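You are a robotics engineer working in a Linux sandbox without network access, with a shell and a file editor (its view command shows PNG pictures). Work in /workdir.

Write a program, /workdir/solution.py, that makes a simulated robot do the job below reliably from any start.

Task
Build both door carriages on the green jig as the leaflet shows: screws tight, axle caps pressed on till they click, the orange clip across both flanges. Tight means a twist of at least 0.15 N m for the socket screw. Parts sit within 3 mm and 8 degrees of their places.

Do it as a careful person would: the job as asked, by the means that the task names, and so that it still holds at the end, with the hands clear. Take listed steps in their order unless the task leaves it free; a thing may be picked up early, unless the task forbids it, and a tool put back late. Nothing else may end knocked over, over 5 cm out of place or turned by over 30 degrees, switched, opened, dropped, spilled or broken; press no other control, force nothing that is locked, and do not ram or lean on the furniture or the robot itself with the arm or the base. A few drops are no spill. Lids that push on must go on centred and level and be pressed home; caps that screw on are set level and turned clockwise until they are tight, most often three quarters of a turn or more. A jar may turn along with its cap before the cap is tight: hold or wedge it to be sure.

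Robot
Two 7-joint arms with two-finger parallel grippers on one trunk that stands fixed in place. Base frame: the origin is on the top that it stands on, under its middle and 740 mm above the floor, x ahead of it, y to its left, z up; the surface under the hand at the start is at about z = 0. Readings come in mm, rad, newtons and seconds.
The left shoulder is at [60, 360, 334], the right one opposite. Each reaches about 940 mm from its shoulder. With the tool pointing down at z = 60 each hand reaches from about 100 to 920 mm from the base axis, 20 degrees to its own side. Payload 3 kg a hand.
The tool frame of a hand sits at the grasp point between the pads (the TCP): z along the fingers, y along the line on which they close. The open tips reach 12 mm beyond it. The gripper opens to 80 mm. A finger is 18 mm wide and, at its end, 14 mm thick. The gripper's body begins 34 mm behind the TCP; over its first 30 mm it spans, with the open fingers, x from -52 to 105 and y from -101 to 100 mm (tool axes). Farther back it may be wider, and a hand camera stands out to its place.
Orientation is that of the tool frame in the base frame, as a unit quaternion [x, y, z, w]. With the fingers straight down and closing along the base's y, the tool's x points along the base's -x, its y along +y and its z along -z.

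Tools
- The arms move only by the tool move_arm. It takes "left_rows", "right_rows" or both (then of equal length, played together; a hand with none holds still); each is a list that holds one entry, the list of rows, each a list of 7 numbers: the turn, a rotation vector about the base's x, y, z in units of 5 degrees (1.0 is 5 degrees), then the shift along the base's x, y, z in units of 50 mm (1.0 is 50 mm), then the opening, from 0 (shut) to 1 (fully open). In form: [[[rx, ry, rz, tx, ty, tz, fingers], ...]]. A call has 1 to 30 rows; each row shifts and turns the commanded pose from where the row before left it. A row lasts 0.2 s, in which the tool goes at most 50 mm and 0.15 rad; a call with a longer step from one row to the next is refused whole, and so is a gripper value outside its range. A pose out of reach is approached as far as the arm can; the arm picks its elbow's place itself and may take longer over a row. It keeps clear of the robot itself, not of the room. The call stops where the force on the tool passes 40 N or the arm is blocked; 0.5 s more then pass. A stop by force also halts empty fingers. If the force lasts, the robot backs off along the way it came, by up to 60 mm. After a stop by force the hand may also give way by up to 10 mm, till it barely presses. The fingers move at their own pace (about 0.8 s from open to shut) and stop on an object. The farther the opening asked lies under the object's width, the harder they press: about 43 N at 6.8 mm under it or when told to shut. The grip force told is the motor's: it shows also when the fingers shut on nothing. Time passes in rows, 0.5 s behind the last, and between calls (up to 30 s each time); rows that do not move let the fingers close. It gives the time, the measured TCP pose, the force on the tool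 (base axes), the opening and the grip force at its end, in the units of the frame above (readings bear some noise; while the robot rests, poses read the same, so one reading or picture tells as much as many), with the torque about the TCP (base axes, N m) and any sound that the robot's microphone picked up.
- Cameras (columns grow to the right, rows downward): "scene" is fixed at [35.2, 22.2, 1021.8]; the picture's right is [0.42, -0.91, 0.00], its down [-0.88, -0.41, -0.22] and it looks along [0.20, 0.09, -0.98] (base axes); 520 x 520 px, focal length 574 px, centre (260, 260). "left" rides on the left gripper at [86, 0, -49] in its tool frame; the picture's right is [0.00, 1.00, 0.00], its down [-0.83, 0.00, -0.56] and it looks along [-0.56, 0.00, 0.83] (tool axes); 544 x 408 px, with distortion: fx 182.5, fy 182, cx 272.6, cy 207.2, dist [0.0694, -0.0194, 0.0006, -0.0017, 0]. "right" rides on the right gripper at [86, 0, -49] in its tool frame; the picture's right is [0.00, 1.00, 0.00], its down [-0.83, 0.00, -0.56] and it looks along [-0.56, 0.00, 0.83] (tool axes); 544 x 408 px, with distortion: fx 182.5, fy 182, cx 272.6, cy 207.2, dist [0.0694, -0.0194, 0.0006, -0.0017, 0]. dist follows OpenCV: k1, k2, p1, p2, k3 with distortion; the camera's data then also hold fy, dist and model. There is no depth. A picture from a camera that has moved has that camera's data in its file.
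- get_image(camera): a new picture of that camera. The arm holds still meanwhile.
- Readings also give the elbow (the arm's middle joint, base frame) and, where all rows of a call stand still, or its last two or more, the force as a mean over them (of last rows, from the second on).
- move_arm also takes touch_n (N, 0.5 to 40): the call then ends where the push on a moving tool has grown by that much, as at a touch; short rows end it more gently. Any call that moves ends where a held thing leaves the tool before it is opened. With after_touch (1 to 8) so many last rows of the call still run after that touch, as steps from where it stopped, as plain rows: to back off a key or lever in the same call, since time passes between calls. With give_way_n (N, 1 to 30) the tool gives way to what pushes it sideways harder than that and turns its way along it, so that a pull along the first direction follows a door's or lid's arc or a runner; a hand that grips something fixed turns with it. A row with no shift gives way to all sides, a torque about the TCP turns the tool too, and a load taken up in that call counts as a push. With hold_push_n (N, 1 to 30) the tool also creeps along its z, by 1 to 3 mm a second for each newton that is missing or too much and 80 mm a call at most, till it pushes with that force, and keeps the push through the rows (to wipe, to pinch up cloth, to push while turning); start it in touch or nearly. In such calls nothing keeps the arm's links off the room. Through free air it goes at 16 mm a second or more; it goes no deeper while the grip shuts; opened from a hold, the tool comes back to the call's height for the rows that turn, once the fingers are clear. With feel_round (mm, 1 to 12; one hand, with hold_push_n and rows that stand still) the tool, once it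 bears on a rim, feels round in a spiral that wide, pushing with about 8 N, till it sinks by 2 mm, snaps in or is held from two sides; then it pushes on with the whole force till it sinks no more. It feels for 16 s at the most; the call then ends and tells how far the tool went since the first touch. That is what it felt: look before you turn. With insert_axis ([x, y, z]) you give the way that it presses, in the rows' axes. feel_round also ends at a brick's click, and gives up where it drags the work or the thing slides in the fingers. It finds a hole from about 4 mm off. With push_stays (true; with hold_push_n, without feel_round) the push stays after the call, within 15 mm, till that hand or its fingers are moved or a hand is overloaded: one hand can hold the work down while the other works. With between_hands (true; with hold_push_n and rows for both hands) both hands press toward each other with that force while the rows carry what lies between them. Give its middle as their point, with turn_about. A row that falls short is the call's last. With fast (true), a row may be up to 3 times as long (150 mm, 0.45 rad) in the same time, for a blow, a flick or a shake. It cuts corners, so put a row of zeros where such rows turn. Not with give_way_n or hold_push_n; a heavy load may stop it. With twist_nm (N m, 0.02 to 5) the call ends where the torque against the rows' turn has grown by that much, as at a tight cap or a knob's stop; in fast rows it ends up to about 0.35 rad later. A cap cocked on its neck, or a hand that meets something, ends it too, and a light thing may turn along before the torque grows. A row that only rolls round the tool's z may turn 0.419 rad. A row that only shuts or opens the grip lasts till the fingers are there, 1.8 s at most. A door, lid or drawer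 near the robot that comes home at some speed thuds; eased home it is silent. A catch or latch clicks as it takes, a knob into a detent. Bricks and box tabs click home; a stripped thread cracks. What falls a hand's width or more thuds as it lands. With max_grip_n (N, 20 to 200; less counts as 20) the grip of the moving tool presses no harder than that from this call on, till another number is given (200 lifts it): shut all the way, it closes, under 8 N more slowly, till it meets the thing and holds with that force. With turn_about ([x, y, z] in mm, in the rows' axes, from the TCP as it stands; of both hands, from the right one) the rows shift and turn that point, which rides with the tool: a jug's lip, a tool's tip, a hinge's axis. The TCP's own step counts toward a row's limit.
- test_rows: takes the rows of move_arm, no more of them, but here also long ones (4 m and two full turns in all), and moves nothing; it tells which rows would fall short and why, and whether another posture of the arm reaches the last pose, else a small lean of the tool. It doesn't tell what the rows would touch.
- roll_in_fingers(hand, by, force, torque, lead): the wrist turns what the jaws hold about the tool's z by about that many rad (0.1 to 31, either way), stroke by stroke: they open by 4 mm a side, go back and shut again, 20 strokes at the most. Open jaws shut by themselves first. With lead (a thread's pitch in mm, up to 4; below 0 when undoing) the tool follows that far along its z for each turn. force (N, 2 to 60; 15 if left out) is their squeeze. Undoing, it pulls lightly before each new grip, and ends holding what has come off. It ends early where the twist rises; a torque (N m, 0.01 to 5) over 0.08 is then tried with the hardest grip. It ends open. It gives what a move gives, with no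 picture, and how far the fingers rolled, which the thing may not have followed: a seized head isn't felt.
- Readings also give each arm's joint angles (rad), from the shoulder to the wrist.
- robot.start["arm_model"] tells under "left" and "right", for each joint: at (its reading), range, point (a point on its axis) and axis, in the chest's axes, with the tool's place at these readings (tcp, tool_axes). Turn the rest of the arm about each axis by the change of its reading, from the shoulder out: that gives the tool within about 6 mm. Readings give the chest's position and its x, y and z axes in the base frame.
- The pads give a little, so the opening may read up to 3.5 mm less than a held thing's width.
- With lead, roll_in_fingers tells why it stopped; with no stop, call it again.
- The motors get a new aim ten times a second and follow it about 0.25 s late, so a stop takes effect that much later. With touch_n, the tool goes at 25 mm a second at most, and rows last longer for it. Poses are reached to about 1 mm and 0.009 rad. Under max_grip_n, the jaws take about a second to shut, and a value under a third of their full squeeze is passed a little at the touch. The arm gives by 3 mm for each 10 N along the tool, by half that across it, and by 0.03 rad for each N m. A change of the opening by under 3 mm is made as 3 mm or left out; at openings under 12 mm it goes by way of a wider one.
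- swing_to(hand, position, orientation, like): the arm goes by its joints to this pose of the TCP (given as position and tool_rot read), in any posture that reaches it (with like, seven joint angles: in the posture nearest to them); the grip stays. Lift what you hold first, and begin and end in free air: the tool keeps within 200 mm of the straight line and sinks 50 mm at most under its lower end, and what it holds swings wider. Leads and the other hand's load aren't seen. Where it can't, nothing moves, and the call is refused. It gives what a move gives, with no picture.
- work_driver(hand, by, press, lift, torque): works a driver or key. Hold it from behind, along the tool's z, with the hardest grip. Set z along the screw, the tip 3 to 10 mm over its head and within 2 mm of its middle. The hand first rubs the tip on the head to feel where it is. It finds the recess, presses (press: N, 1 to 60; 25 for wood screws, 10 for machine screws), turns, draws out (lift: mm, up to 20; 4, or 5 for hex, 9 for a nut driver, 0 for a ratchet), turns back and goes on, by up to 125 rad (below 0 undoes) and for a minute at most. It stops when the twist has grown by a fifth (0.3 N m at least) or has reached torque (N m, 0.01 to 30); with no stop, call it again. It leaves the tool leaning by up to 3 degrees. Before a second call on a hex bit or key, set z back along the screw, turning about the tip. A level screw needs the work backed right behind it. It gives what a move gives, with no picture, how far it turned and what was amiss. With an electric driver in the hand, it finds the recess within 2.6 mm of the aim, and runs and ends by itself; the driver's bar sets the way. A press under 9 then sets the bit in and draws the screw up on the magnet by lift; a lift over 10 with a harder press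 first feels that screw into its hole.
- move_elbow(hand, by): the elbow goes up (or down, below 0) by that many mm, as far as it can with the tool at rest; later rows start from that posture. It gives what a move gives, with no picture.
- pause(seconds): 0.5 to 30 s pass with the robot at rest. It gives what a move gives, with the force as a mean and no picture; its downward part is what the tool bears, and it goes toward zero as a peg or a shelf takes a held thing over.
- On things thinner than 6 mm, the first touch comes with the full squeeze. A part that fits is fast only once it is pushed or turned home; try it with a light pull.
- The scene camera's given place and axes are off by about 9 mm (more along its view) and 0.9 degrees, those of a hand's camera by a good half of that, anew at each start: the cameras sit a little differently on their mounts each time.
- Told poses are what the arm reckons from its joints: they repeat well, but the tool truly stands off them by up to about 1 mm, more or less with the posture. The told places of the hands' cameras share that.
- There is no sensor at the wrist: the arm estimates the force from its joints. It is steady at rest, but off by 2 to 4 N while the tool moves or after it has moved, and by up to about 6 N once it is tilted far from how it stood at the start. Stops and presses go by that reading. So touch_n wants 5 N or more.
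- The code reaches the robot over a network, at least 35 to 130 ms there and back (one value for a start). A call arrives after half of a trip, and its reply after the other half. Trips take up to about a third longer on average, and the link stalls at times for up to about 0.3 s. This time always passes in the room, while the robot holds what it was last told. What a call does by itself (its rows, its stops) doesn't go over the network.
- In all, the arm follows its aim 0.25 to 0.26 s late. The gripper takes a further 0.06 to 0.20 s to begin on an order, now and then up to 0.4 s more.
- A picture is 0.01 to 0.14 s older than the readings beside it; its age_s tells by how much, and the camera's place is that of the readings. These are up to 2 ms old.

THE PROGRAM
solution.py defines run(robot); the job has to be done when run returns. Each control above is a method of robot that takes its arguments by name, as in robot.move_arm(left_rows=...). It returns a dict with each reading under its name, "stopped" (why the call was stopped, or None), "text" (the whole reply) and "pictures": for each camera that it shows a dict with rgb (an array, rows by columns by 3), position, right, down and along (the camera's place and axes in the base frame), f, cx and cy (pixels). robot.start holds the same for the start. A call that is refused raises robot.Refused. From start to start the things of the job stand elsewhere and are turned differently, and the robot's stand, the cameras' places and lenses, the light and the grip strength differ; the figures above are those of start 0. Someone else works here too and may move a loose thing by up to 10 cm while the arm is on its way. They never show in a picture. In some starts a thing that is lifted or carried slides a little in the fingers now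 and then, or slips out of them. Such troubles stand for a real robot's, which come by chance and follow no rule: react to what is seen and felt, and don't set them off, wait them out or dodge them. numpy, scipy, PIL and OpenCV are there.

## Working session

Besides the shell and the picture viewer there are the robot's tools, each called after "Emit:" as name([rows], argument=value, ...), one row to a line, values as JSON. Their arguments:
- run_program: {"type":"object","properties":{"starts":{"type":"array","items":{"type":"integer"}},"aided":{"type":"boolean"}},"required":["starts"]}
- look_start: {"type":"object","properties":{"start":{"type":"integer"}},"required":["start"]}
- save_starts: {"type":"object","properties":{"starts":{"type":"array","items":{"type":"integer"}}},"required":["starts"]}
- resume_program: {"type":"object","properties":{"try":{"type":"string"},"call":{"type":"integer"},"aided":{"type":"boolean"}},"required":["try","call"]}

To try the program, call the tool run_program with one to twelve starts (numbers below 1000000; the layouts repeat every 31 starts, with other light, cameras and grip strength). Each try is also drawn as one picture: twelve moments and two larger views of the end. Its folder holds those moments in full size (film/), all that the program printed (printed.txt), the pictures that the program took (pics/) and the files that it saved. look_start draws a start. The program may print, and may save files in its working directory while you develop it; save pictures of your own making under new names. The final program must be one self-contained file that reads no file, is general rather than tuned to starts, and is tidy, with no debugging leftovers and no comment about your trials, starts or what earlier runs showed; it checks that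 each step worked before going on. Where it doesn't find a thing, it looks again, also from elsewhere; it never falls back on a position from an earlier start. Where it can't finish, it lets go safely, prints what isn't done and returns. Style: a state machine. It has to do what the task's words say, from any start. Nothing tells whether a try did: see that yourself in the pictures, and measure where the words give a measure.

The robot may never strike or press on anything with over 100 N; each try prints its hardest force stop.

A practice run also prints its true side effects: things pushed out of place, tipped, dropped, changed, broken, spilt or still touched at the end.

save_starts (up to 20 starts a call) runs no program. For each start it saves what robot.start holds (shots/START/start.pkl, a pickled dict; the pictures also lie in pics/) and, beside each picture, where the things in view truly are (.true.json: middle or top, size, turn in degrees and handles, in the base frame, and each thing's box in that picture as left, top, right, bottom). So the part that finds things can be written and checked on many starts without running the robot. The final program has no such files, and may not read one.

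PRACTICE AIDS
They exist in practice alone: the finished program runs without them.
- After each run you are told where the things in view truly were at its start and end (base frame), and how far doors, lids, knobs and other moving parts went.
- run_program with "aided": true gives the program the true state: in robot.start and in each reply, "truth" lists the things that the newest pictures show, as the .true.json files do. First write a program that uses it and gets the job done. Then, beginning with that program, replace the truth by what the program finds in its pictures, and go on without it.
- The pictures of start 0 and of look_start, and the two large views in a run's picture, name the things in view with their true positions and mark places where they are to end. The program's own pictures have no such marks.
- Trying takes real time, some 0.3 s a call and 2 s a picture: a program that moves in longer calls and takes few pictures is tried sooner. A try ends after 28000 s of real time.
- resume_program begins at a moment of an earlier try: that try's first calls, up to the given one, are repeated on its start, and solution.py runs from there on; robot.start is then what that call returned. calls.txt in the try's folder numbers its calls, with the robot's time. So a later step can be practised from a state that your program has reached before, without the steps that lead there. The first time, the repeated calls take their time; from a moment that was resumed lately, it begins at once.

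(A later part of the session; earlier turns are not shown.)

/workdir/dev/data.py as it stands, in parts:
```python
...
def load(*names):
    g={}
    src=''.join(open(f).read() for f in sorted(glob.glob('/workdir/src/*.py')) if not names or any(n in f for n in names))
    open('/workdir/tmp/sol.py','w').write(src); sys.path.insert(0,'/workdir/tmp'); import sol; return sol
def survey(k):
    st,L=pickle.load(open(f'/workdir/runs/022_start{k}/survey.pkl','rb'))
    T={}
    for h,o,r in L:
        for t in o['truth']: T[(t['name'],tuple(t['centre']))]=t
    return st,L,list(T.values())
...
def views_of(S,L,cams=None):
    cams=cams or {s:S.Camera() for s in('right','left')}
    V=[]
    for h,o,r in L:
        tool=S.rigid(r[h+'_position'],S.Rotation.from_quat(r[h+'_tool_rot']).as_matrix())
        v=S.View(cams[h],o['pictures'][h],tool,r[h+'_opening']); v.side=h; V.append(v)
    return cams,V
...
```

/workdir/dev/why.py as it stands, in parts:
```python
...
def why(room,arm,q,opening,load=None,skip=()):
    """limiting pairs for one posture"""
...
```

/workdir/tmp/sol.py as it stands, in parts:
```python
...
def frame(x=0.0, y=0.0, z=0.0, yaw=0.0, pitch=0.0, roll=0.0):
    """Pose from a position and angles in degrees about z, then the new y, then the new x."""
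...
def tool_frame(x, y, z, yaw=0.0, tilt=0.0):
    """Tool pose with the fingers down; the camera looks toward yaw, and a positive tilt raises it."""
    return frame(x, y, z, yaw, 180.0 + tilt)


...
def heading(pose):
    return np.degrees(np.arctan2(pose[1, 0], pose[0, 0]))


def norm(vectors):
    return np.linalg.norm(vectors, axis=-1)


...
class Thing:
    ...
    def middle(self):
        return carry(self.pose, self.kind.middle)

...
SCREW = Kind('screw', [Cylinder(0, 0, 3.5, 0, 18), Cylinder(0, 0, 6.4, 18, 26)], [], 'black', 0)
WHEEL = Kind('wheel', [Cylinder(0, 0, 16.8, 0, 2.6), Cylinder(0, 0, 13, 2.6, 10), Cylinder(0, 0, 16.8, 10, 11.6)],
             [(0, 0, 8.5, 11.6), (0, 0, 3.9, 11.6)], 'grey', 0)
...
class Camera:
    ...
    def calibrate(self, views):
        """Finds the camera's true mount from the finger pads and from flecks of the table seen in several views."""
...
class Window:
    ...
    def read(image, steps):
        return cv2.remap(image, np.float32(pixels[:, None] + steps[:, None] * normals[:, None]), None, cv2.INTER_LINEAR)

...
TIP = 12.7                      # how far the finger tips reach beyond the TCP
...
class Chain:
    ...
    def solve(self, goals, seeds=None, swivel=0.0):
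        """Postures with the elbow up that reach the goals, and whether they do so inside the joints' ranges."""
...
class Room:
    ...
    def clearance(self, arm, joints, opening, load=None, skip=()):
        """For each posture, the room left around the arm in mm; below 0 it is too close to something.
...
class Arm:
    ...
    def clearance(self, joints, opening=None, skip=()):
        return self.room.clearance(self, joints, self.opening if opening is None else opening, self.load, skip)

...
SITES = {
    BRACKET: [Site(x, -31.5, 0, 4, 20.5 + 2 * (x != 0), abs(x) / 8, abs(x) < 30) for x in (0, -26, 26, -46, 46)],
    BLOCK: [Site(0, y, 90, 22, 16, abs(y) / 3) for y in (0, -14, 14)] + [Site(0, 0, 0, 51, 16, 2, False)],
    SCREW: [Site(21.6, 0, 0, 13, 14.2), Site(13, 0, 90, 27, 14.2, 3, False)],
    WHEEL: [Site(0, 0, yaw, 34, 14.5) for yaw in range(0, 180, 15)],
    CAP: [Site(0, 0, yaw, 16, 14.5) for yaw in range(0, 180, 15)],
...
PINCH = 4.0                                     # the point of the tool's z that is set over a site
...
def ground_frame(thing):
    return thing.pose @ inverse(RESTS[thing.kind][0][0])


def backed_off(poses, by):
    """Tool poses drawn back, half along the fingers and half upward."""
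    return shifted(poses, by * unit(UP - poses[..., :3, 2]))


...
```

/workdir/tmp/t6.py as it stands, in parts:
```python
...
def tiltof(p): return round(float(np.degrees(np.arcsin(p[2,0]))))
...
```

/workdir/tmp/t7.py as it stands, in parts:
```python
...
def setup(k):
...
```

```bash
cd /workdir; python - <<'E'
import pickle,sys
sys.path.insert(0,'/workdir/dev')
from data import *
S=load(); out={}
for k in range(12):
    st,L,T=survey(k); cams,V=views_of(S,L)
    for s,c in cams.items(): c.calibrate([v for v in V if v.side==s]); out[k,s]=dict(c.__dict__)
    print(k,[ (np.round(c.fingers[:3,3],1).tolist(),np.round(c.lag,1).tolist(),np.round(c.told_mount[:3,3],1).tolist()) for c in cams.values()])
pickle.dump(out,open('/workdir/tmp/cal.pkl','wb'))
E
python tmp/t2.py 2>&1 | cut -c1-200 | head -40
```

```text
0 [([0.0, 0.3, 0.3], [-0.4, 0.1, -0.1], [86.0, 0.1, -48.9]), ([-0.1, 0.0, -0.1], [-0.1, -0.9, -0.1], [86.0, 0.1, -49.0])]
1 [([-0.2, -0.0, -0.4], [-0.2, -0.5, -0.3], [86.1, 0.0, -49.0]), ([-0.1, -0.1, -0.0], [0.8, -0.3, -0.2], [86.0, 0.1, -49.0])]
2 [([-0.2, 0.1, -0.5], [-0.5, -0.4, -0.4], [86.0, 0.0, -49.1]), ([-0.0, 0.3, 0.1], [0.3, -0.7, 0.2], [85.7, 0.1, -48.4])]
3 [([-0.2, -0.1, -0.4], [-0.4, -0.3, -0.1], [85.9, -0.1, -48.9]), ([0.0, 0.1, 0.1], [0.7, -0.6, 0.2], [85.9, -0.0, -48.5])]
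4 [([-0.1, -0.3, -0.1], [0.8, -0.1, -0.3], [84.1, -0.1, -46.4]), ([0.1, 0.2, 0.2], [-0.1, 1.4, 0.3], [85.8, -0.1, -48.4])]
5 [([0.0, 0.0, 0.0], [-0.4, -0.3, 0.1], [85.9, -0.0, -48.5]), ([-0.1, 0.0, -0.1], [0.3, -0.8, 0.1], [85.9, 0.1, -48.7])]
6 [([-0.4, -0.4, -0.6], [-0.6, -0.2, -0.3], [86.0, 0.1, -49.0]), ([-0.1, -0.6, -0.2], [0.6, -1.1, -0.1], [86.0, 0.0, -48.9])]
7 [([0.2, 0.1, 0.2], [0.6, -0.1, -0.2], [86.0, 0.1, -49.0]), ([-0.2, -0.1, -0.2], [-0.2, 0.9, -0.0], [85.9, 0.0, -48.9])]
8 [([-0.2, 0.1, -0.3], [-0.7, -0.0, -0.0], [85.9, 0.1, -48.8]), ([-0.1, 0.1, -0.2], [-0.0, -1.1, -0.1], [86.0, -0.1, -48.8])]
9 [([0.0, -0.0, -0.2], [-0.5, 0.3, 0.0], [85.8, -0.0, -48.8]), ([0.1, 0.1, 0.0], [-0.5, -0.9, 0.1], [85.8, 0.0, -48.8])]
10 [([-0.2, -0.2, -0.5], [0.3, 0.2, -0.3], [85.9, -0.1, -49.1]), ([-0.0, -0.1, -0.1], [-0.5, 0.8, -0.1], [86.0, -0.1, -48.9])]
11 [([-0.0, 0.1, -0.0], [-0.4, 0.1, -0.1], [86.0, 0.0, -48.9]), ([-0.0, -0.0, -0.0], [-0.2, -0.7, 0.1], [86.0, 0.0, -48.8])]
0 True leaflet [ 1.8 -0.2] 0.3 holder [-0.7 -0. ] -0.5 time 1.4 5.0  median 0.98
1 True leaflet [ 2.2 -1.6] 0.3 holder [-0.3 -0.1] 0.1 time 1.3 4.3  median 0.7
2 True leaflet [2.8 0.3] -0.3 holder [-0.2 -0. ] 0.2 time 1.3 4.2 
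   MISSED block [ 575. -232.   11.] median 0.63
3 True leaflet [ 2.8 -1.5] -0.3 holder [-0.1 -1.1] 0.1 time 1.3 4.5  median 0.68
4 True leaflet [4.1 3.7] 0.5 holder [-0.1  1.6] -0.4 time 1.2 4.0 
   off block [ 369. -321.   11.] [-0.2  2.4 -0. ] 0 1.9
   off cap [500.   48.    5.1] [-1.2  2.4 -0. ] 0 1.7
   off cap [180.   -7.    5.1] [-0.   2.2 -0. ] 0 2.0 median 1.8
5 True leaflet [ 2.1 -1.6] 0.4 holder [ 0.3 -0.7] 0.5 time 1.4 4.4  median 1.01
6 True leaflet [ 3.3 -0.3] 0.1 holder [-0.1 -1.2] 0.1 time 1.4 5.0  median 1.4
7 True leaflet [3.4 1.8] 0.1 holder [0.  0.6] 0.1 time 1.3 4.5 
   off bracket [507. 527.  13.] [ 1.9  2.4 -0. ] 1 12.0 median 0.63
8 True leaflet [2.3 0.6] 0.5 holder [-0.  -0.9] -0.0 time 1.3 4.8  median 0.81
9 True leaflet [1.5 0.8] 0.5 holder [-1.1 -0.7] 0.2 time 1.4 4.6  median 1.19
10 True leaflet [2.4 1.9] -0.2 holder [0.3 0.5] 0.1 time 1.4 4.9  median 0.41
11 True leaflet [ 2.4 -0.5] 0.1 holder [-0.3  0.3] 0.1 time 1.4 5.4  median 0.54
('block', np.True_) 213 sound 193.0 outline [0.76 0.84 0.9 ] support [0.63 0.76 0.84] score [1.43 1.6  1.7 ]
('bracket', np.False_) 29 sound 0.0 outline [0.42 0.64 0.77] support [0.01 0.04 0.08] score [0.46 0.67 0.82]
('bracket', np.True_) 168 sound 130.0 outline [0.49 0.85 0.95] support [0.2  0.54 0.7 ] score [0.8  1.36 1.63]
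('cap', np.True_) 422 sound 404.0 outline [0.75 0.84 0.89] support [0.62 0.73 0.8 ] score [1.42 1.57 1.68]
('clip', np.True_) 129 sound 118.0 outline [0.73 0.84 0.9 ] support [0.69 0.82 0.9 ] score [1.48 1.65 1.76]
('screw', np.False_) 63 sound 7.0 outline [0.33 0.43 0.6 ] support [0.23 0.34 0.46] score [0.58 0.8  1.03]
('screw', np.True_) 203 sound 193.0 outline [0.53 0.68 0.78] support [0.59 0.7  0.79] score [1.18 1.39 1.53]
('wheel', np.False_) 103 sound 1.0 outline [0.32 0.47 0.65] support [0.08 0.18 0.33] score [0.48 0.65 0.9 ]
('wheel', np.True_) 312 sound 299.0 outline [0.72 0.81 0.86] support [0.47 0.63 0.82] score [1.22 1.43 1.67]
```

```bash
cd /workdir; cat > tmp/t10.py <<'E'
exec(open('/workdir/tmp/t7.py').read().split("if __name__")[0])
np.set_printoptions(precision=2)
for k,xy in ((0,(171,407)),(1,(220,-496)),(2,(421,-421)),(5,(185,-376)),(11,(119,-261))):
    room,arms,pl,put=setup(k); t=min(room.loose,key=lambda t:norm(t.middle[:2]-xy)); print(k,t.kind.name,t.middle,round(heading(t.pose)))
    P=[];W=[]
    for site in SITES[t.kind]:
      for flip in (0,180):
        for skew in ((0,) if not t.kind.period and t.kind is not SCREW else (0,-20,20,-35,35)):
          for tilt in (-38,-34,-22,-11,0,11,22,34,45,50,55,58):
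           for back in ((0,5,10) if t.kind is WHEEL else (0,5)):
            l=np.radians(tilt); h=max(site.height,1.2+TIP*np.cos(l)+9*abs(np.sin(l)))+max(0,tilt-52)*.9
            P.append(ground_frame(t)@frame(site.x,site.y,h,site.yaw+flip+skew)@tool_frame(PINCH*np.sin(l)+back*np.sign(tilt),0,0,0,tilt)); W.append((site.width+8+abs(skew)/2,skew,back))
    P=np.array(P); W=np.array(W)
    for a in arms:
        res=[]
        for sw in (0,-.5,.5):
            q,fine=a.chain.solve(P,swivel=sw); qh,fh=a.chain.solve(backed_off(P,35),q,swivel=sw)
            for w in set(W[:,0]):
                I=np.flatnonzero(fine&(W[:,0]==w))
                if len(I): res+=[(c,i,sw,q[i],fh[i],w) for c,i in zip(room.clearance(a,q[I],w,skip=[t]),I)]
        res.sort(key=lambda r:-r[0]); print('  ',a.side,len(res),'ok',sum(r[0]>=0 for r in res))
        seen=set()
        for c,i,sw,q,fh,w in res:
            key=(tiltof(P[i]),W[i,2])
            if key in seen or c<-25 or len(seen)>3: continue
            seen.add(key); print('      yaw',round(heading(P[i]@frame(pitch=180))),'tilt',tiltof(P[i]),'skew',W[i,1],'back',W[i,2],'sw',sw,fh,q,why(room,a,q,w,skip=[t]))
print(arms[0].chain.low,arms[0].chain.high)
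E
python tmp/t10.py | cut -c1-230
```

```text
0 wheel [171.1  407.49   5.8 ] 0
   right 1281 ok 3
      yaw -15 tilt 58 skew 0.0 back 10.0 sw -0.5 True [ 1.37  1.51 -0.5   0.62  1.53  1.52  1.04] [(0.1, 'table', 'palm[-36.0, 25.0, -56.0]'), (0.7, 'arm base', 'finger')]
      yaw -15 tilt 55 skew 0.0 back 10.0 sw 0.5 True [1.01 1.46 0.5  0.74 0.47 1.22 1.17] [(-2.3, 'arm base', 'palm[90.0, -8.0, -48.0]'), (1.2, 'table', 'palm[-36.0, 25.0, -56.0]')]
      yaw -15 tilt 58 skew 0.0 back 5.0 sw -0.5 True [ 1.38  1.5  -0.5   0.63  1.53  1.52  1.03] [(-3.9, 'arm base', 'finger'), (0.1, 'table', 'palm[-36.0, 25.0, -56.0]')]
      yaw -15 tilt 55 skew 0.0 back 5.0 sw 0 True [1.22 1.41 0.   0.71 1.   1.33 1.06] [(-6.4, 'arm base', 'palm[90.0, -8.0, -48.0]'), (1.2, 'table', 'palm[-36.0, 25.0, -56.0]')]
   left 449 ok 36
      yaw 15 tilt 55 skew 0.0 back 10.0 sw 0 True [-0.33  0.38  0.    2.82 -0.07  0.9   0.01] [(1.2, 'table', 'palm[-36.0, 25.0, -56.0]'), (1.8, 'arm base', 'palm[90.0, -8.0, -48.0]')]
      yaw -15 tilt 58 skew 0.0 back 10.0 sw -0.5 True [ 0.62  0.46 -0.5   2.84  0.04  0.9  -0.26] [(0.1, 'table', 'palm[-36.0, 25.0, -56.0]'), (0.7, 'arm base', 'finger')]
      yaw 0 tilt 58 skew 0.0 back 5.0 sw 0 True [-0.19  0.39  0.    2.82 -0.2   0.94  0.02] [(0.1, 'table', 'palm[-36.0, 25.0, -56.0]'), (0.2, 'arm base', 'palm[90.0, -8.0, -48.0]')]
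      yaw 30 tilt 58 skew 0.0 back 0.0 sw -0.5 True [ 0.19  0.47 -0.5   2.8   0.4   1.01 -0.28] [(-2.5, 'arm base', 'palm[90.0, 8.0, -48.0]'), (0.1, 'table', 'palm[-36.0, 25.0, -56.0]')]
1 block [ 219.79 -495.91   11.  ] -79
   right 1593 ok 125
      yaw -134 tilt 45 skew 35.0 back 0.0 sw 0.5 True [-1.6   0.33  0.5   2.92  1.24  0.61 -0.02] [(10.7, 'table', 'palm[-36.0, 25.0, -56.0]'), (11.8, 'key', 'palm[15.0, 85.0, -51.0]')]
      yaw -134 tilt 45 skew 35.0 back 5.0 sw 0.5 True [-1.62  0.33  0.5   2.91  1.22  0.61 -0.01] [(10.7, 'table', 'palm[-36.0, 25.0, -56.0]'), (13.6, 'arm base', 'palm[15.0, -85.0, -51.0]')]
      yaw -134 tilt 34 skew 35.0 back 5.0 sw 0 False [-0.94  0.22 -0.    2.96  1.46  0.59 -0.07] [(5.7, 'arm base', 'palm[15.0, -85.0, -51.0]'), (14.9, 'key', 'palm[15.0, 85.0, -51.0]')]
      yaw -134 tilt 34 skew 35.0 back 0.0 sw 0 False [-0.92  0.22 -0.    2.96  1.49  0.59 -0.07] [(5.4, 'arm base', 'palm[15.0, -85.0, -51.0]'), (10.3, 'key', 'palm[15.0, 85.0, -51.0]')]
   left 133 ok 0
2 screw [ 421.42 -420.74    5.38] 49
   right 1078 ok 6
      yaw -76 tilt 55 skew -35.0 back 5.0 sw 0.5 True [-1.02  0.64  0.5   2.35  0.45  0.98  0.44] [(1.2, 'table', 'palm[-36.0, 25.0, -56.0]'), (4.2, 'key holder', 'finger')]
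      yaw -76 tilt 58 skew -35.0 back 5.0 sw 0 True [-0.49  0.59  0.    2.29  0.75  1.2   0.22] [(0.1, 'table', 'palm[-36.0, 25.0, -56.0]'), (4.4, 'key holder', 'finger')]
      yaw -76 tilt 58 skew -35.0 back 0.0 sw 0 True [-0.48  0.58  0.    2.3   0.76  1.2   0.21] [(-0.6, 'key holder', 'finger'), (0.1, 'table', 'palm[-36.0, 25.0, -56.0]')]
      yaw -76 tilt 50 skew -35.0 back 5.0 sw 0.5 True [-0.99  0.6   0.5   2.39  0.45  0.89  0.45] [(-0.7, 'key', 'palm[90.0, -8.0, -48.0]'), (4.1, 'key holder', 'finger')]
   left 223 ok 0
      yaw 159 tilt 55 skew 20.0 back 0.0 sw 0 True [ 1.21  1.39  0.    0.79 -1.32  0.68 -1.32] [(-17.5, 'key holder', 'palm[-15.0, -36.0, -51.0]'), (-12.7, 'key', 'palm[15.0, -12.0, -78.0]')]
      yaw 159 tilt 55 skew 20.0 back 5.0 sw 0 True [ 1.21  1.37  0.    0.83 -1.34  0.67 -1.29] [(-17.5, 'key holder', 'palm[-15.0, -36.0, -51.0]'), (-9.3, 'key', 'palm[15.0, -12.0, -78.0]')]
      yaw 159 tilt 58 skew 20.0 back 0.0 sw -0.5 True [ 1.44  1.43 -0.5   0.85 -0.85  0.52 -1.34] [(-17.7, 'key holder', 'palm[-15.0, -36.0, -51.0]'), (-10.4, 'key', 'palm[15.0, -12.0, -78.0]')]
      yaw 159 tilt 58 skew 20.0 back 5.0 sw -0.5 True [ 1.45  1.41 -0.5   0.88 -0.87  0.51 -1.31] [(-17.7, 'key holder', 'palm[-15.0, -36.0, -51.0]'), (-6.9, 'key', 'palm[15.0, -12.0, -78.0]')]
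5 cap [ 184.9  -375.72    5.1 ] 0
   right 308 ok 15
      yaw -30 tilt 55 skew 0.0 back 5.0 sw 0.5 True [-0.99  0.44  0.5   2.84 -0.16  0.89  0.27] [(0.2, 'arm base', 'palm[90.0, -8.0, -48.0]'), (1.2, 'table', 'palm[-36.0, -25.0, -56.0]')]
      yaw -30 tilt 58 skew 0.0 back 0.0 sw 0.5 True [-0.99  0.47  0.5   2.82 -0.16  0.94  0.27] [(0.1, 'table', 'palm[-36.0, -25.0, -56.0]'), (0.7, 'arm base', 'palm[90.0, -8.0, -48.0]')]
      yaw -30 tilt 58 skew 0.0 back 5.0 sw -0.5 True [ 0.31  0.48 -0.5   2.78  0.52  1.05 -0.26] [(0.1, 'table', 'palm[-36.0, -25.0, -56.0]'), (5.4, 'arm base', 'palm[90.0, -8.0, -48.0]')]
      yaw -15 tilt 55 skew 0.0 back 0.0 sw -0.5 True [ 0.47  0.45 -0.5   2.82  0.42  0.96 -0.27] [(-2.9, 'arm base', 'palm[90.0, -8.0, -48.0]'), (-1.9, 'key', 'palm[0.0, 0.0, -173.0]')]
   left 982 ok 0
      yaw 45 tilt 58 skew 0.0 back 0.0 sw 0.5 True [0.9  1.09 0.5  1.48 1.13 0.58 0.89] [(-2.3, 'arm base', 'finger'), (-1.2, 'screw', 'palm[-36.0, 0.0, -56.0]')]
      yaw 45 tilt 55 skew 0.0 back 5.0 sw 0 True [ 1.27  1.   -0.    1.47  1.5   0.81  0.86] [(-4.5, 'screw', 'palm[-36.0, 0.0, -56.0]'), (-1.9, 'arm base', 'palm[90.0, 8.0, -48.0]')]
      yaw 45 tilt 55 skew 0.0 back 0.0 sw 0 True [ 1.28  1.01 -0.    1.46  1.5   0.81  0.86] [(-4.9, 'arm base', 'palm[90.0, 8.0, -48.0]'), (-0.5, 'screw', 'palm[-36.0, 0.0, -56.0]')]
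      yaw 45 tilt 58 skew 0.0 back 5.0 sw -0.5 True [ 1.63  1.09 -0.5   1.48  1.88  1.13  0.85] [(-5.3, 'screw', 'palm[-36.0, 0.0, -56.0]'), (-1.7, 'mast', 'limb9')]
11 cap [ 119.22 -261.31    5.1 ] 0
   right 284 ok 0
      yaw 60 tilt 58 skew 0.0 back 5.0 sw 0.5 True [ 0.38  0.47  0.5   2.81 -0.36  0.99  0.28] [(-2.3, 'arm base', 'palm[90.0, 8.0, -48.0]'), (0.1, 'table', 'palm[-36.0, -25.0, -56.0]')]
      yaw 60 tilt 58 skew 0.0 back 0.0 sw 0 True [ 1.04  0.39  0.    2.83 -0.01  0.93  0.  ] [(-7.3, 'arm base', 'palm[90.0, 8.0, -48.0]'), (0.1, 'table', 'palm[-36.0, -25.0, -56.0]')]
      yaw 60 tilt 55 skew 0.0 back 5.0 sw 0.5 True [ 0.37  0.44  0.5   2.84 -0.37  0.93  0.28] [(-7.8, 'arm base', 'palm[90.0, 8.0, -48.0]'), (1.2, 'table', 'palm[-36.0, -25.0, -56.0]')]
      yaw 60 tilt 55 skew 0.0 back 0.0 sw -0.5 True [ 1.71  0.44 -0.5   2.85  0.36  0.92 -0.28] [(-12.8, 'arm base', 'palm[90.0, 8.0, -48.0]'), (1.2, 'table', 'palm[-36.0, -25.0, -56.0]')]
   left 1274 ok 0
      yaw 45 tilt 58 skew 0.0 back 5.0 sw 0.5 True [0.85 0.83 0.5  1.97 1.58 0.57 0.46] [(-4.1, 'arm base', 'palm[90.0, -8.0, -48.0]'), (0.1, 'table', 'palm[-36.0, -25.0, -56.0]')]
      yaw 60 tilt 58 skew 0.0 back 0.0 sw -0.5 True [ 1.85  0.78 -0.48  2.06  2.28  0.97  0.58] [(-7.3, 'arm base', 'palm[90.0, 8.0, -48.0]'), (-7.0, 'mast', 'limb9')]
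      yaw 60 tilt 55 skew 0.0 back 5.0 sw -0.5 True [ 1.85  0.78 -0.48  2.06  2.24  0.92  0.6 ] [(-7.8, 'arm base', 'palm[90.0, 8.0, -48.0]'), (-6.1, 'mast', 'limb9')]
      yaw -120 tilt -22 skew 0.0 back 5.0 sw 0 True [ 1.52  0.71  0.    1.99  1.07  0.23 -1.59] [(-9.8, 'arm base', 'palm[-36.0, 0.0, -56.0]'), (7.1, 'table', 'palm[90.0, 8.0, -48.0]')]
[-2.86 -1.73 -2.86  0.1  -2.86 -0.58 -3.65] [2.86 1.73 2.86 3.04 2.86 3.12 2.08]
```

```bash
cd /workdir; ls; wc -l src/*.py; cat dev/build.sh; cat src/10_head.py src/20_shapes.py src/25_things.py
```

```text
dev
pics
runs
shots
solution.py
src
start0
tmp
   94 src/10_head.py
  115 src/20_shapes.py
   42 src/25_things.py
  202 src/30_camera.py
  230 src/40_sight.py
  110 src/50_chain.py
  194 src/55_room.py
  236 src/60_arm.py
  292 src/70_plan.py
  332 src/90_job.py
 1847 total
#!/bin/bash
cd /workdir; cat src/*.py > solution.py; [ "$1" = final ] || cat dev/spy.py >> solution.py; python -c "import ast;ast.parse(open('solution.py').read())" && wc -l solution.py
"""Builds two sliding-door carriages on the green jig with a two-armed robot.

A state machine surveys the table with the hand cameras and then works through the leaflet: brackets,
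blocks, screws, wheels, caps, clip.  Each part is looked at, picked, measured in the fingers, fitted by
touch and checked.  Lengths are in mm, forces in N, and poses are 4 x 4 matrices in the base frame.
"""
import itertools
from collections import Counter
from dataclasses import dataclass
from enum import Enum, auto
from functools import cached_property

import cv2
import numpy as np
from scipy.optimize import least_squares
from scipy.spatial.transform import Rotation

cv2.setNumThreads(1)

UP = np.array([0.0, 0.0, 1.0])


class Trouble(Exception):
    """A step did not go as planned; the state machine looks again and retries."""


# ---------------------------------------------------------------------------------------------- frames

def frame(x=0.0, y=0.0, z=0.0, yaw=0.0, pitch=0.0, roll=0.0):
    """Pose from a position and angles in degrees about z, then the new y, then the new x."""
    a, b, c = np.radians([yaw, pitch, roll])
    ca, sa, cb, sb, cc, sc = np.cos(a), np.sin(a), np.cos(b), np.sin(b), np.cos(c), np.sin(c)
    return np.array([[ca * cb, ca * sb * sc - sa * cc, ca * sb * cc + sa * sc, x],
                     [sa * cb, sa * sb * sc + ca * cc, sa * sb * cc - ca * sc, y],
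                     [-sb, cb * sc, cb * cc, z],
                     [0.0, 0.0, 0.0, 1.0]])


def tool_frame(x, y, z, yaw=0.0, tilt=0.0):
    """Tool pose with the fingers down; the camera looks toward yaw, and a positive tilt raises it."""
    return frame(x, y, z, yaw, 180.0 + tilt)


def rigid(position, rotation):
    pose = np.eye(4)
    pose[:3, :3], pose[:3, 3] = rotation, position
    return pose


def inverse(pose):
    return rigid(-pose[:3, :3].T @ pose[:3, 3], pose[:3, :3].T)


def carry(pose, points):
    """Points given in the frame (or the stack of frames) pose, in the frame that pose is given in."""
    return np.asarray(points, float) @ np.swapaxes(pose[..., :3, :3], -1, -2) + (
        pose[:3, 3] if pose.ndim == 2 else pose[:, None, :3, 3])


def shifted(pose, by):
    moved = pose.copy()
    moved[..., :3, 3] += by
    return moved


def turn_between(start, goal):
    """Rotation vector, in base axes, that takes the one orientation to the other."""
    return Rotation.from_matrix(goal[..., :3, :3] @ np.swapaxes(start[..., :3, :3], -1, -2)).as_rotvec()


def gap(a, b):
    """Distance in mm and angle in degrees between two poses."""
    return norm(a[:3, 3] - b[:3, 3]), np.degrees(norm(turn_between(a, b)))


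def between(start, goal, step, turn):
    """Poses on the straight way to goal, at most step mm and turn rad apart."""
    shift, spin = goal[:3, 3] - start[:3, 3], turn_between(start, goal)
    count = max(1, int(np.ceil(max(norm(shift) / step, norm(spin) / turn))))
    return [rigid(start[:3, 3] + shift * s, Rotation.from_rotvec(spin * s).as_matrix() @ start[:3, :3])
            for s in np.arange(1, count + 1) / count]


def heading(pose):
    return np.degrees(np.arctan2(pose[1, 0], pose[0, 0]))


def norm(vectors):
    return np.linalg.norm(vectors, axis=-1)


def unit(vectors):
    return vectors / np.maximum(norm(vectors), 1e-9)[..., None]


# ---------------------------------------------------------------------------------------------- shapes

class Box:
    """A box along the axes of its part."""

    def __init__(self, low, high):
        self.low, self.high = np.array(low, float), np.array(high, float)
        points, tangents = [], []
        for axis in range(3):
            count = int(np.clip((self.high - self.low)[axis] / 3, 2, 16))
            others = [(axis + 1) % 3, (axis + 2) % 3]
            for corner in itertools.product(*np.c_[self.low, self.high][others]):
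                edge = np.empty((count, 3))
                edge[:, axis] = np.linspace(self.low[axis], self.high[axis], 2 * count + 1)[1::2]
                edge[:, others] = corner
                points.append(edge)
                tangents.append(np.tile(np.eye(3)[axis], (count, 1)))
        self.outline = np.vstack(points), np.vstack(tangents)
        self.corners = np.array(list(itertools.product(*np.c_[self.low, self.high])))

    def edges(self, eye):
        """Points on the edges, and the edges' directions there."""
        return self.outline

    def distance(self, points):
        beyond = np.abs(points - (self.low + self.high) / 2) - (self.high - self.low) / 2
        return norm(np.maximum(beyond, 0)) + np.minimum(beyond.max(-1), 0)

    def hides(self, points, eye):
        """Which of the points the shape hides from the eye."""
        rays = eye - points + 1e-9
        first, second = (self.low + 0.05 - points) / rays, (self.high - 0.05 - points) / rays
        enter, leave = np.minimum(first, second).max(1), np.maximum(first, second).min(1)
        return (enter < leave) & (leave > 0) & (enter < 1)


class Cylinder:
    """A cylinder along the z axis of its part."""

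    def __init__(self, x, y, radius, bottom, top):
        self.centre, self.radius, self.bottom, self.top = np.array([x, y], float), radius, bottom, top
        angles = np.linspace(0, 2 * np.pi, 4 * int(np.clip(radius * 0.8, 3, 8)), endpoint=False)
        self.spokes = np.c_[np.cos(angles), np.sin(angles)]
        self.corners = np.vstack([self.rim(bottom)[0], self.rim(top)[0]])

    def rim(self, height):
        level = np.zeros(len(self.spokes))
        return (np.c_[self.centre + self.radius * self.spokes, level + height],
                np.c_[-self.spokes[:, 1], self.spokes[:, 0], level])

    def edges(self, eye):
        toward = eye[:2] - self.centre
        spread = np.arccos(min(self.radius / max(norm(toward), 1e-6), 1))
        heights = np.linspace(self.bottom, self.top, 2 * int(np.clip((self.top - self.bottom) / 2, 1, 8)) + 1)[1::2]
        pieces = [self.rim(self.bottom), self.rim(self.top)]
        for angle in np.arctan2(toward[1], toward[0]) + np.array([spread, -spread]):
            foot = self.centre + self.radius * np.array([np.cos(angle), np.sin(angle)])
            pieces.append((np.c_[np.tile(foot, (len(heights), 1)), heights], np.tile(UP, (len(heights), 1))))
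        return tuple(np.vstack(column) for column in zip(*pieces))

    def distance(self, points):
        across = norm(points[..., :2] - self.centre) - self.radius
        along = np.abs(points[..., 2] - (self.bottom + self.top) / 2) - (self.top - self.bottom) / 2
        return np.hypot(np.maximum(across, 0), np.maximum(along, 0)) + np.minimum(np.maximum(across, along), 0)

    def hides(self, points, eye):
        rays, offsets = eye - points + 1e-9, points[:, :2] - self.centre
        a, b = (rays[:, :2] ** 2).sum(1), (offsets * rays[:, :2]).sum(1)
        square = b * b - a * ((offsets ** 2).sum(1) - (self.radius - 0.05) ** 2)
        root = np.sqrt(np.maximum(square, 0))
        first = (self.bottom + 0.05 - points[:, 2]) / rays[:, 2]
        second = (self.top - 0.05 - points[:, 2]) / rays[:, 2]
        enter = np.maximum((-b - root) / a, np.minimum(first, second))
        leave = np.minimum((-b + root) / a, np.maximum(first, second))
        return (square > 0) & (enter < leave) & (leave > 0) & (enter < 1)


class Kind:
    """What a thing is made of: solids, and rings (x, y, radius, height) that show on its faces."""

    def __init__(self, name, solids, rings=(), colour=None, period=360, margin=0.0):
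        self.name, self.solids, self.colour, self.margin = name, solids, colour, margin
        self.period = period                    # the turn about its z after which it looks the same; 0 if round
        self.rings = [Cylinder(x, y, radius, z, z).rim(z) for x, y, radius, z in rings]
        self.corners = np.vstack([solid.corners for solid in solids])
        self.middle = (self.corners.min(0) + self.corners.max(0)) / 2
        self.radius = norm(self.corners - self.middle).max()
        self.skin = np.vstack([solid.edges(self.middle + 1000)[0] for solid in solids])

    def distance(self, points):
        return np.min([solid.distance(points) for solid in self.solids], 0) - self.margin


@dataclass(eq=False)
class Thing:
    kind: Kind
    pose: np.ndarray
    doubt: float = 0.0                          # how far off the pose may be, in mm

    @property
    def middle(self):
        return carry(self.pose, self.kind.middle)

    @property
    def skin(self):
        return carry(self.pose, self.kind.skin)

    def distance(self, points):
        return self.kind.distance(carry(inverse(self.pose), points))

    def hides(self, points, eye):
        """Which of the points it hides from the eye."""
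        local = carry(inverse(self.pose), np.vstack([points, eye]))
        return np.any([solid.hides(local[:-1], local[-1]) for solid in self.kind.solids], 0)

# ---------------------------------------------------------------------------------------------- things

BOTH = (-1, 1)
BRACKET = Kind('bracket', [Box((-56, -29.5, 0), (56, 33.5, 4)), Box((-56, -33.5, 0), (56, -29.5, 26)),
                           Cylinder(0, 15.5, 2.2, 4, 10)]
               + [Cylinder(37 * side, 15.5, 7, 4, 6) for side in BOTH]
               + [Cylinder(37 * side, 15.5, 4, 6, 25.3) for side in BOTH]
               + [Box((12.5 * side - 1, -18.5, 4), (12.5 * side + 1, -6.5, 8)) for side in BOTH],
               [(-40, -14.5, 3.3, 4), (40, -14.5, 3.3, 4), (0, -6.5, 4, 4)], 'grey')
BLOCK = Kind('block', [Box((-10.7, -25.1, 0.3), (10.7, 17.7, 13.7)), Box((-10.7, 17.7, 0.3), (10.7, 25.1, 21.7))],
             [(0, -13.5, 4.5, 14), (0, 8.5, 3, 14)], 'blue')
SCREW = Kind('screw', [Cylinder(0, 0, 3.5, 0, 18), Cylinder(0, 0, 6.4, 18, 26)], [], 'black', 0)
WHEEL = Kind('wheel', [Cylinder(0, 0, 16.8, 0, 2.6), Cylinder(0, 0, 13, 2.6, 10), Cylinder(0, 0, 16.8, 10, 11.6)],
             [(0, 0, 8.5, 11.6), (0, 0, 3.9, 11.6)], 'grey', 0)
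CAP = Kind('cap', [Cylinder(0, 0, 7.8, 0, 10.2)], [(0, 0, 6.6, 11.7)], 'red', 0)
CLIP = Kind('clip', [Box((-44.8, -6.8, 0), (44.8, 6.8, 17.7))], [], 'orange', 180)

JIG = Kind('jig', [Box((-149.7, -52.2, 0), (149.7, 52.2, 17.6))]
           + [Cylinder(x, -13.5, 2.4, 17.6, 26.8) for x in (-115, -35, 35, 115)], [], 'green', 180)
TABS = Kind('jig tabs', [Box((150, -12, 0), (174, 12, 5)), Box((-174, -12, 0), (-150, 12, 5))])
KEY = Kind('key', [Box((-10.2, -35, 81.6), (10.2, 35, 100.6))], [], 'red', 180, margin=4)
HOLDER = Kind('key holder', [Box((-125, -35, 0), (25, 35, 32)), Cylinder(0, 0, 3, 32, 82)], [], 'wood', margin=1)
LEAFLET = Kind('leaflet', [Box((0, -210, 0), (4, 210, 297))], [], 'paper', margin=6)
LEAN = frame(pitch=27)
STAND = Kind('leaflet stand', [Box((5, -205, 0), (193, 205, 6)), Box((50, -190, 0), (150, 190, 100))], margin=3)
WALL = Kind('back wall', [Box((195, -900, 0), (240, 900, 230))], margin=10)

POST = Kind('post', [Cylinder(0, 0, 50, 0, 90), Box((-125, -26, 88), (82, 26, 118))], margin=3)
MAST = Kind('mast', [Cylinder(0, 0, 25, 0, 950)], margin=14)
FOOT = Kind('arm base', [Cylinder(0, 0, 74, 0, 120), Box((-155, -96, 0), (-5, 96, 90)), Cylinder(0, 0, 60, 0, 300)],
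            margin=25)

LEVEL = np.eye(4)
RESTS = {                       # the ways that a part lies, each with the turn after which it looks the same
    BRACKET: [(LEVEL, 360)],
    BLOCK: [(LEVEL, 360)],
    CLIP: [(LEVEL, 180)],
    WHEEL: [(LEVEL, 0)],
    CAP: [(LEVEL, 0)],
    SCREW: [(frame(z=2.9, pitch=79), 360)],
}
```

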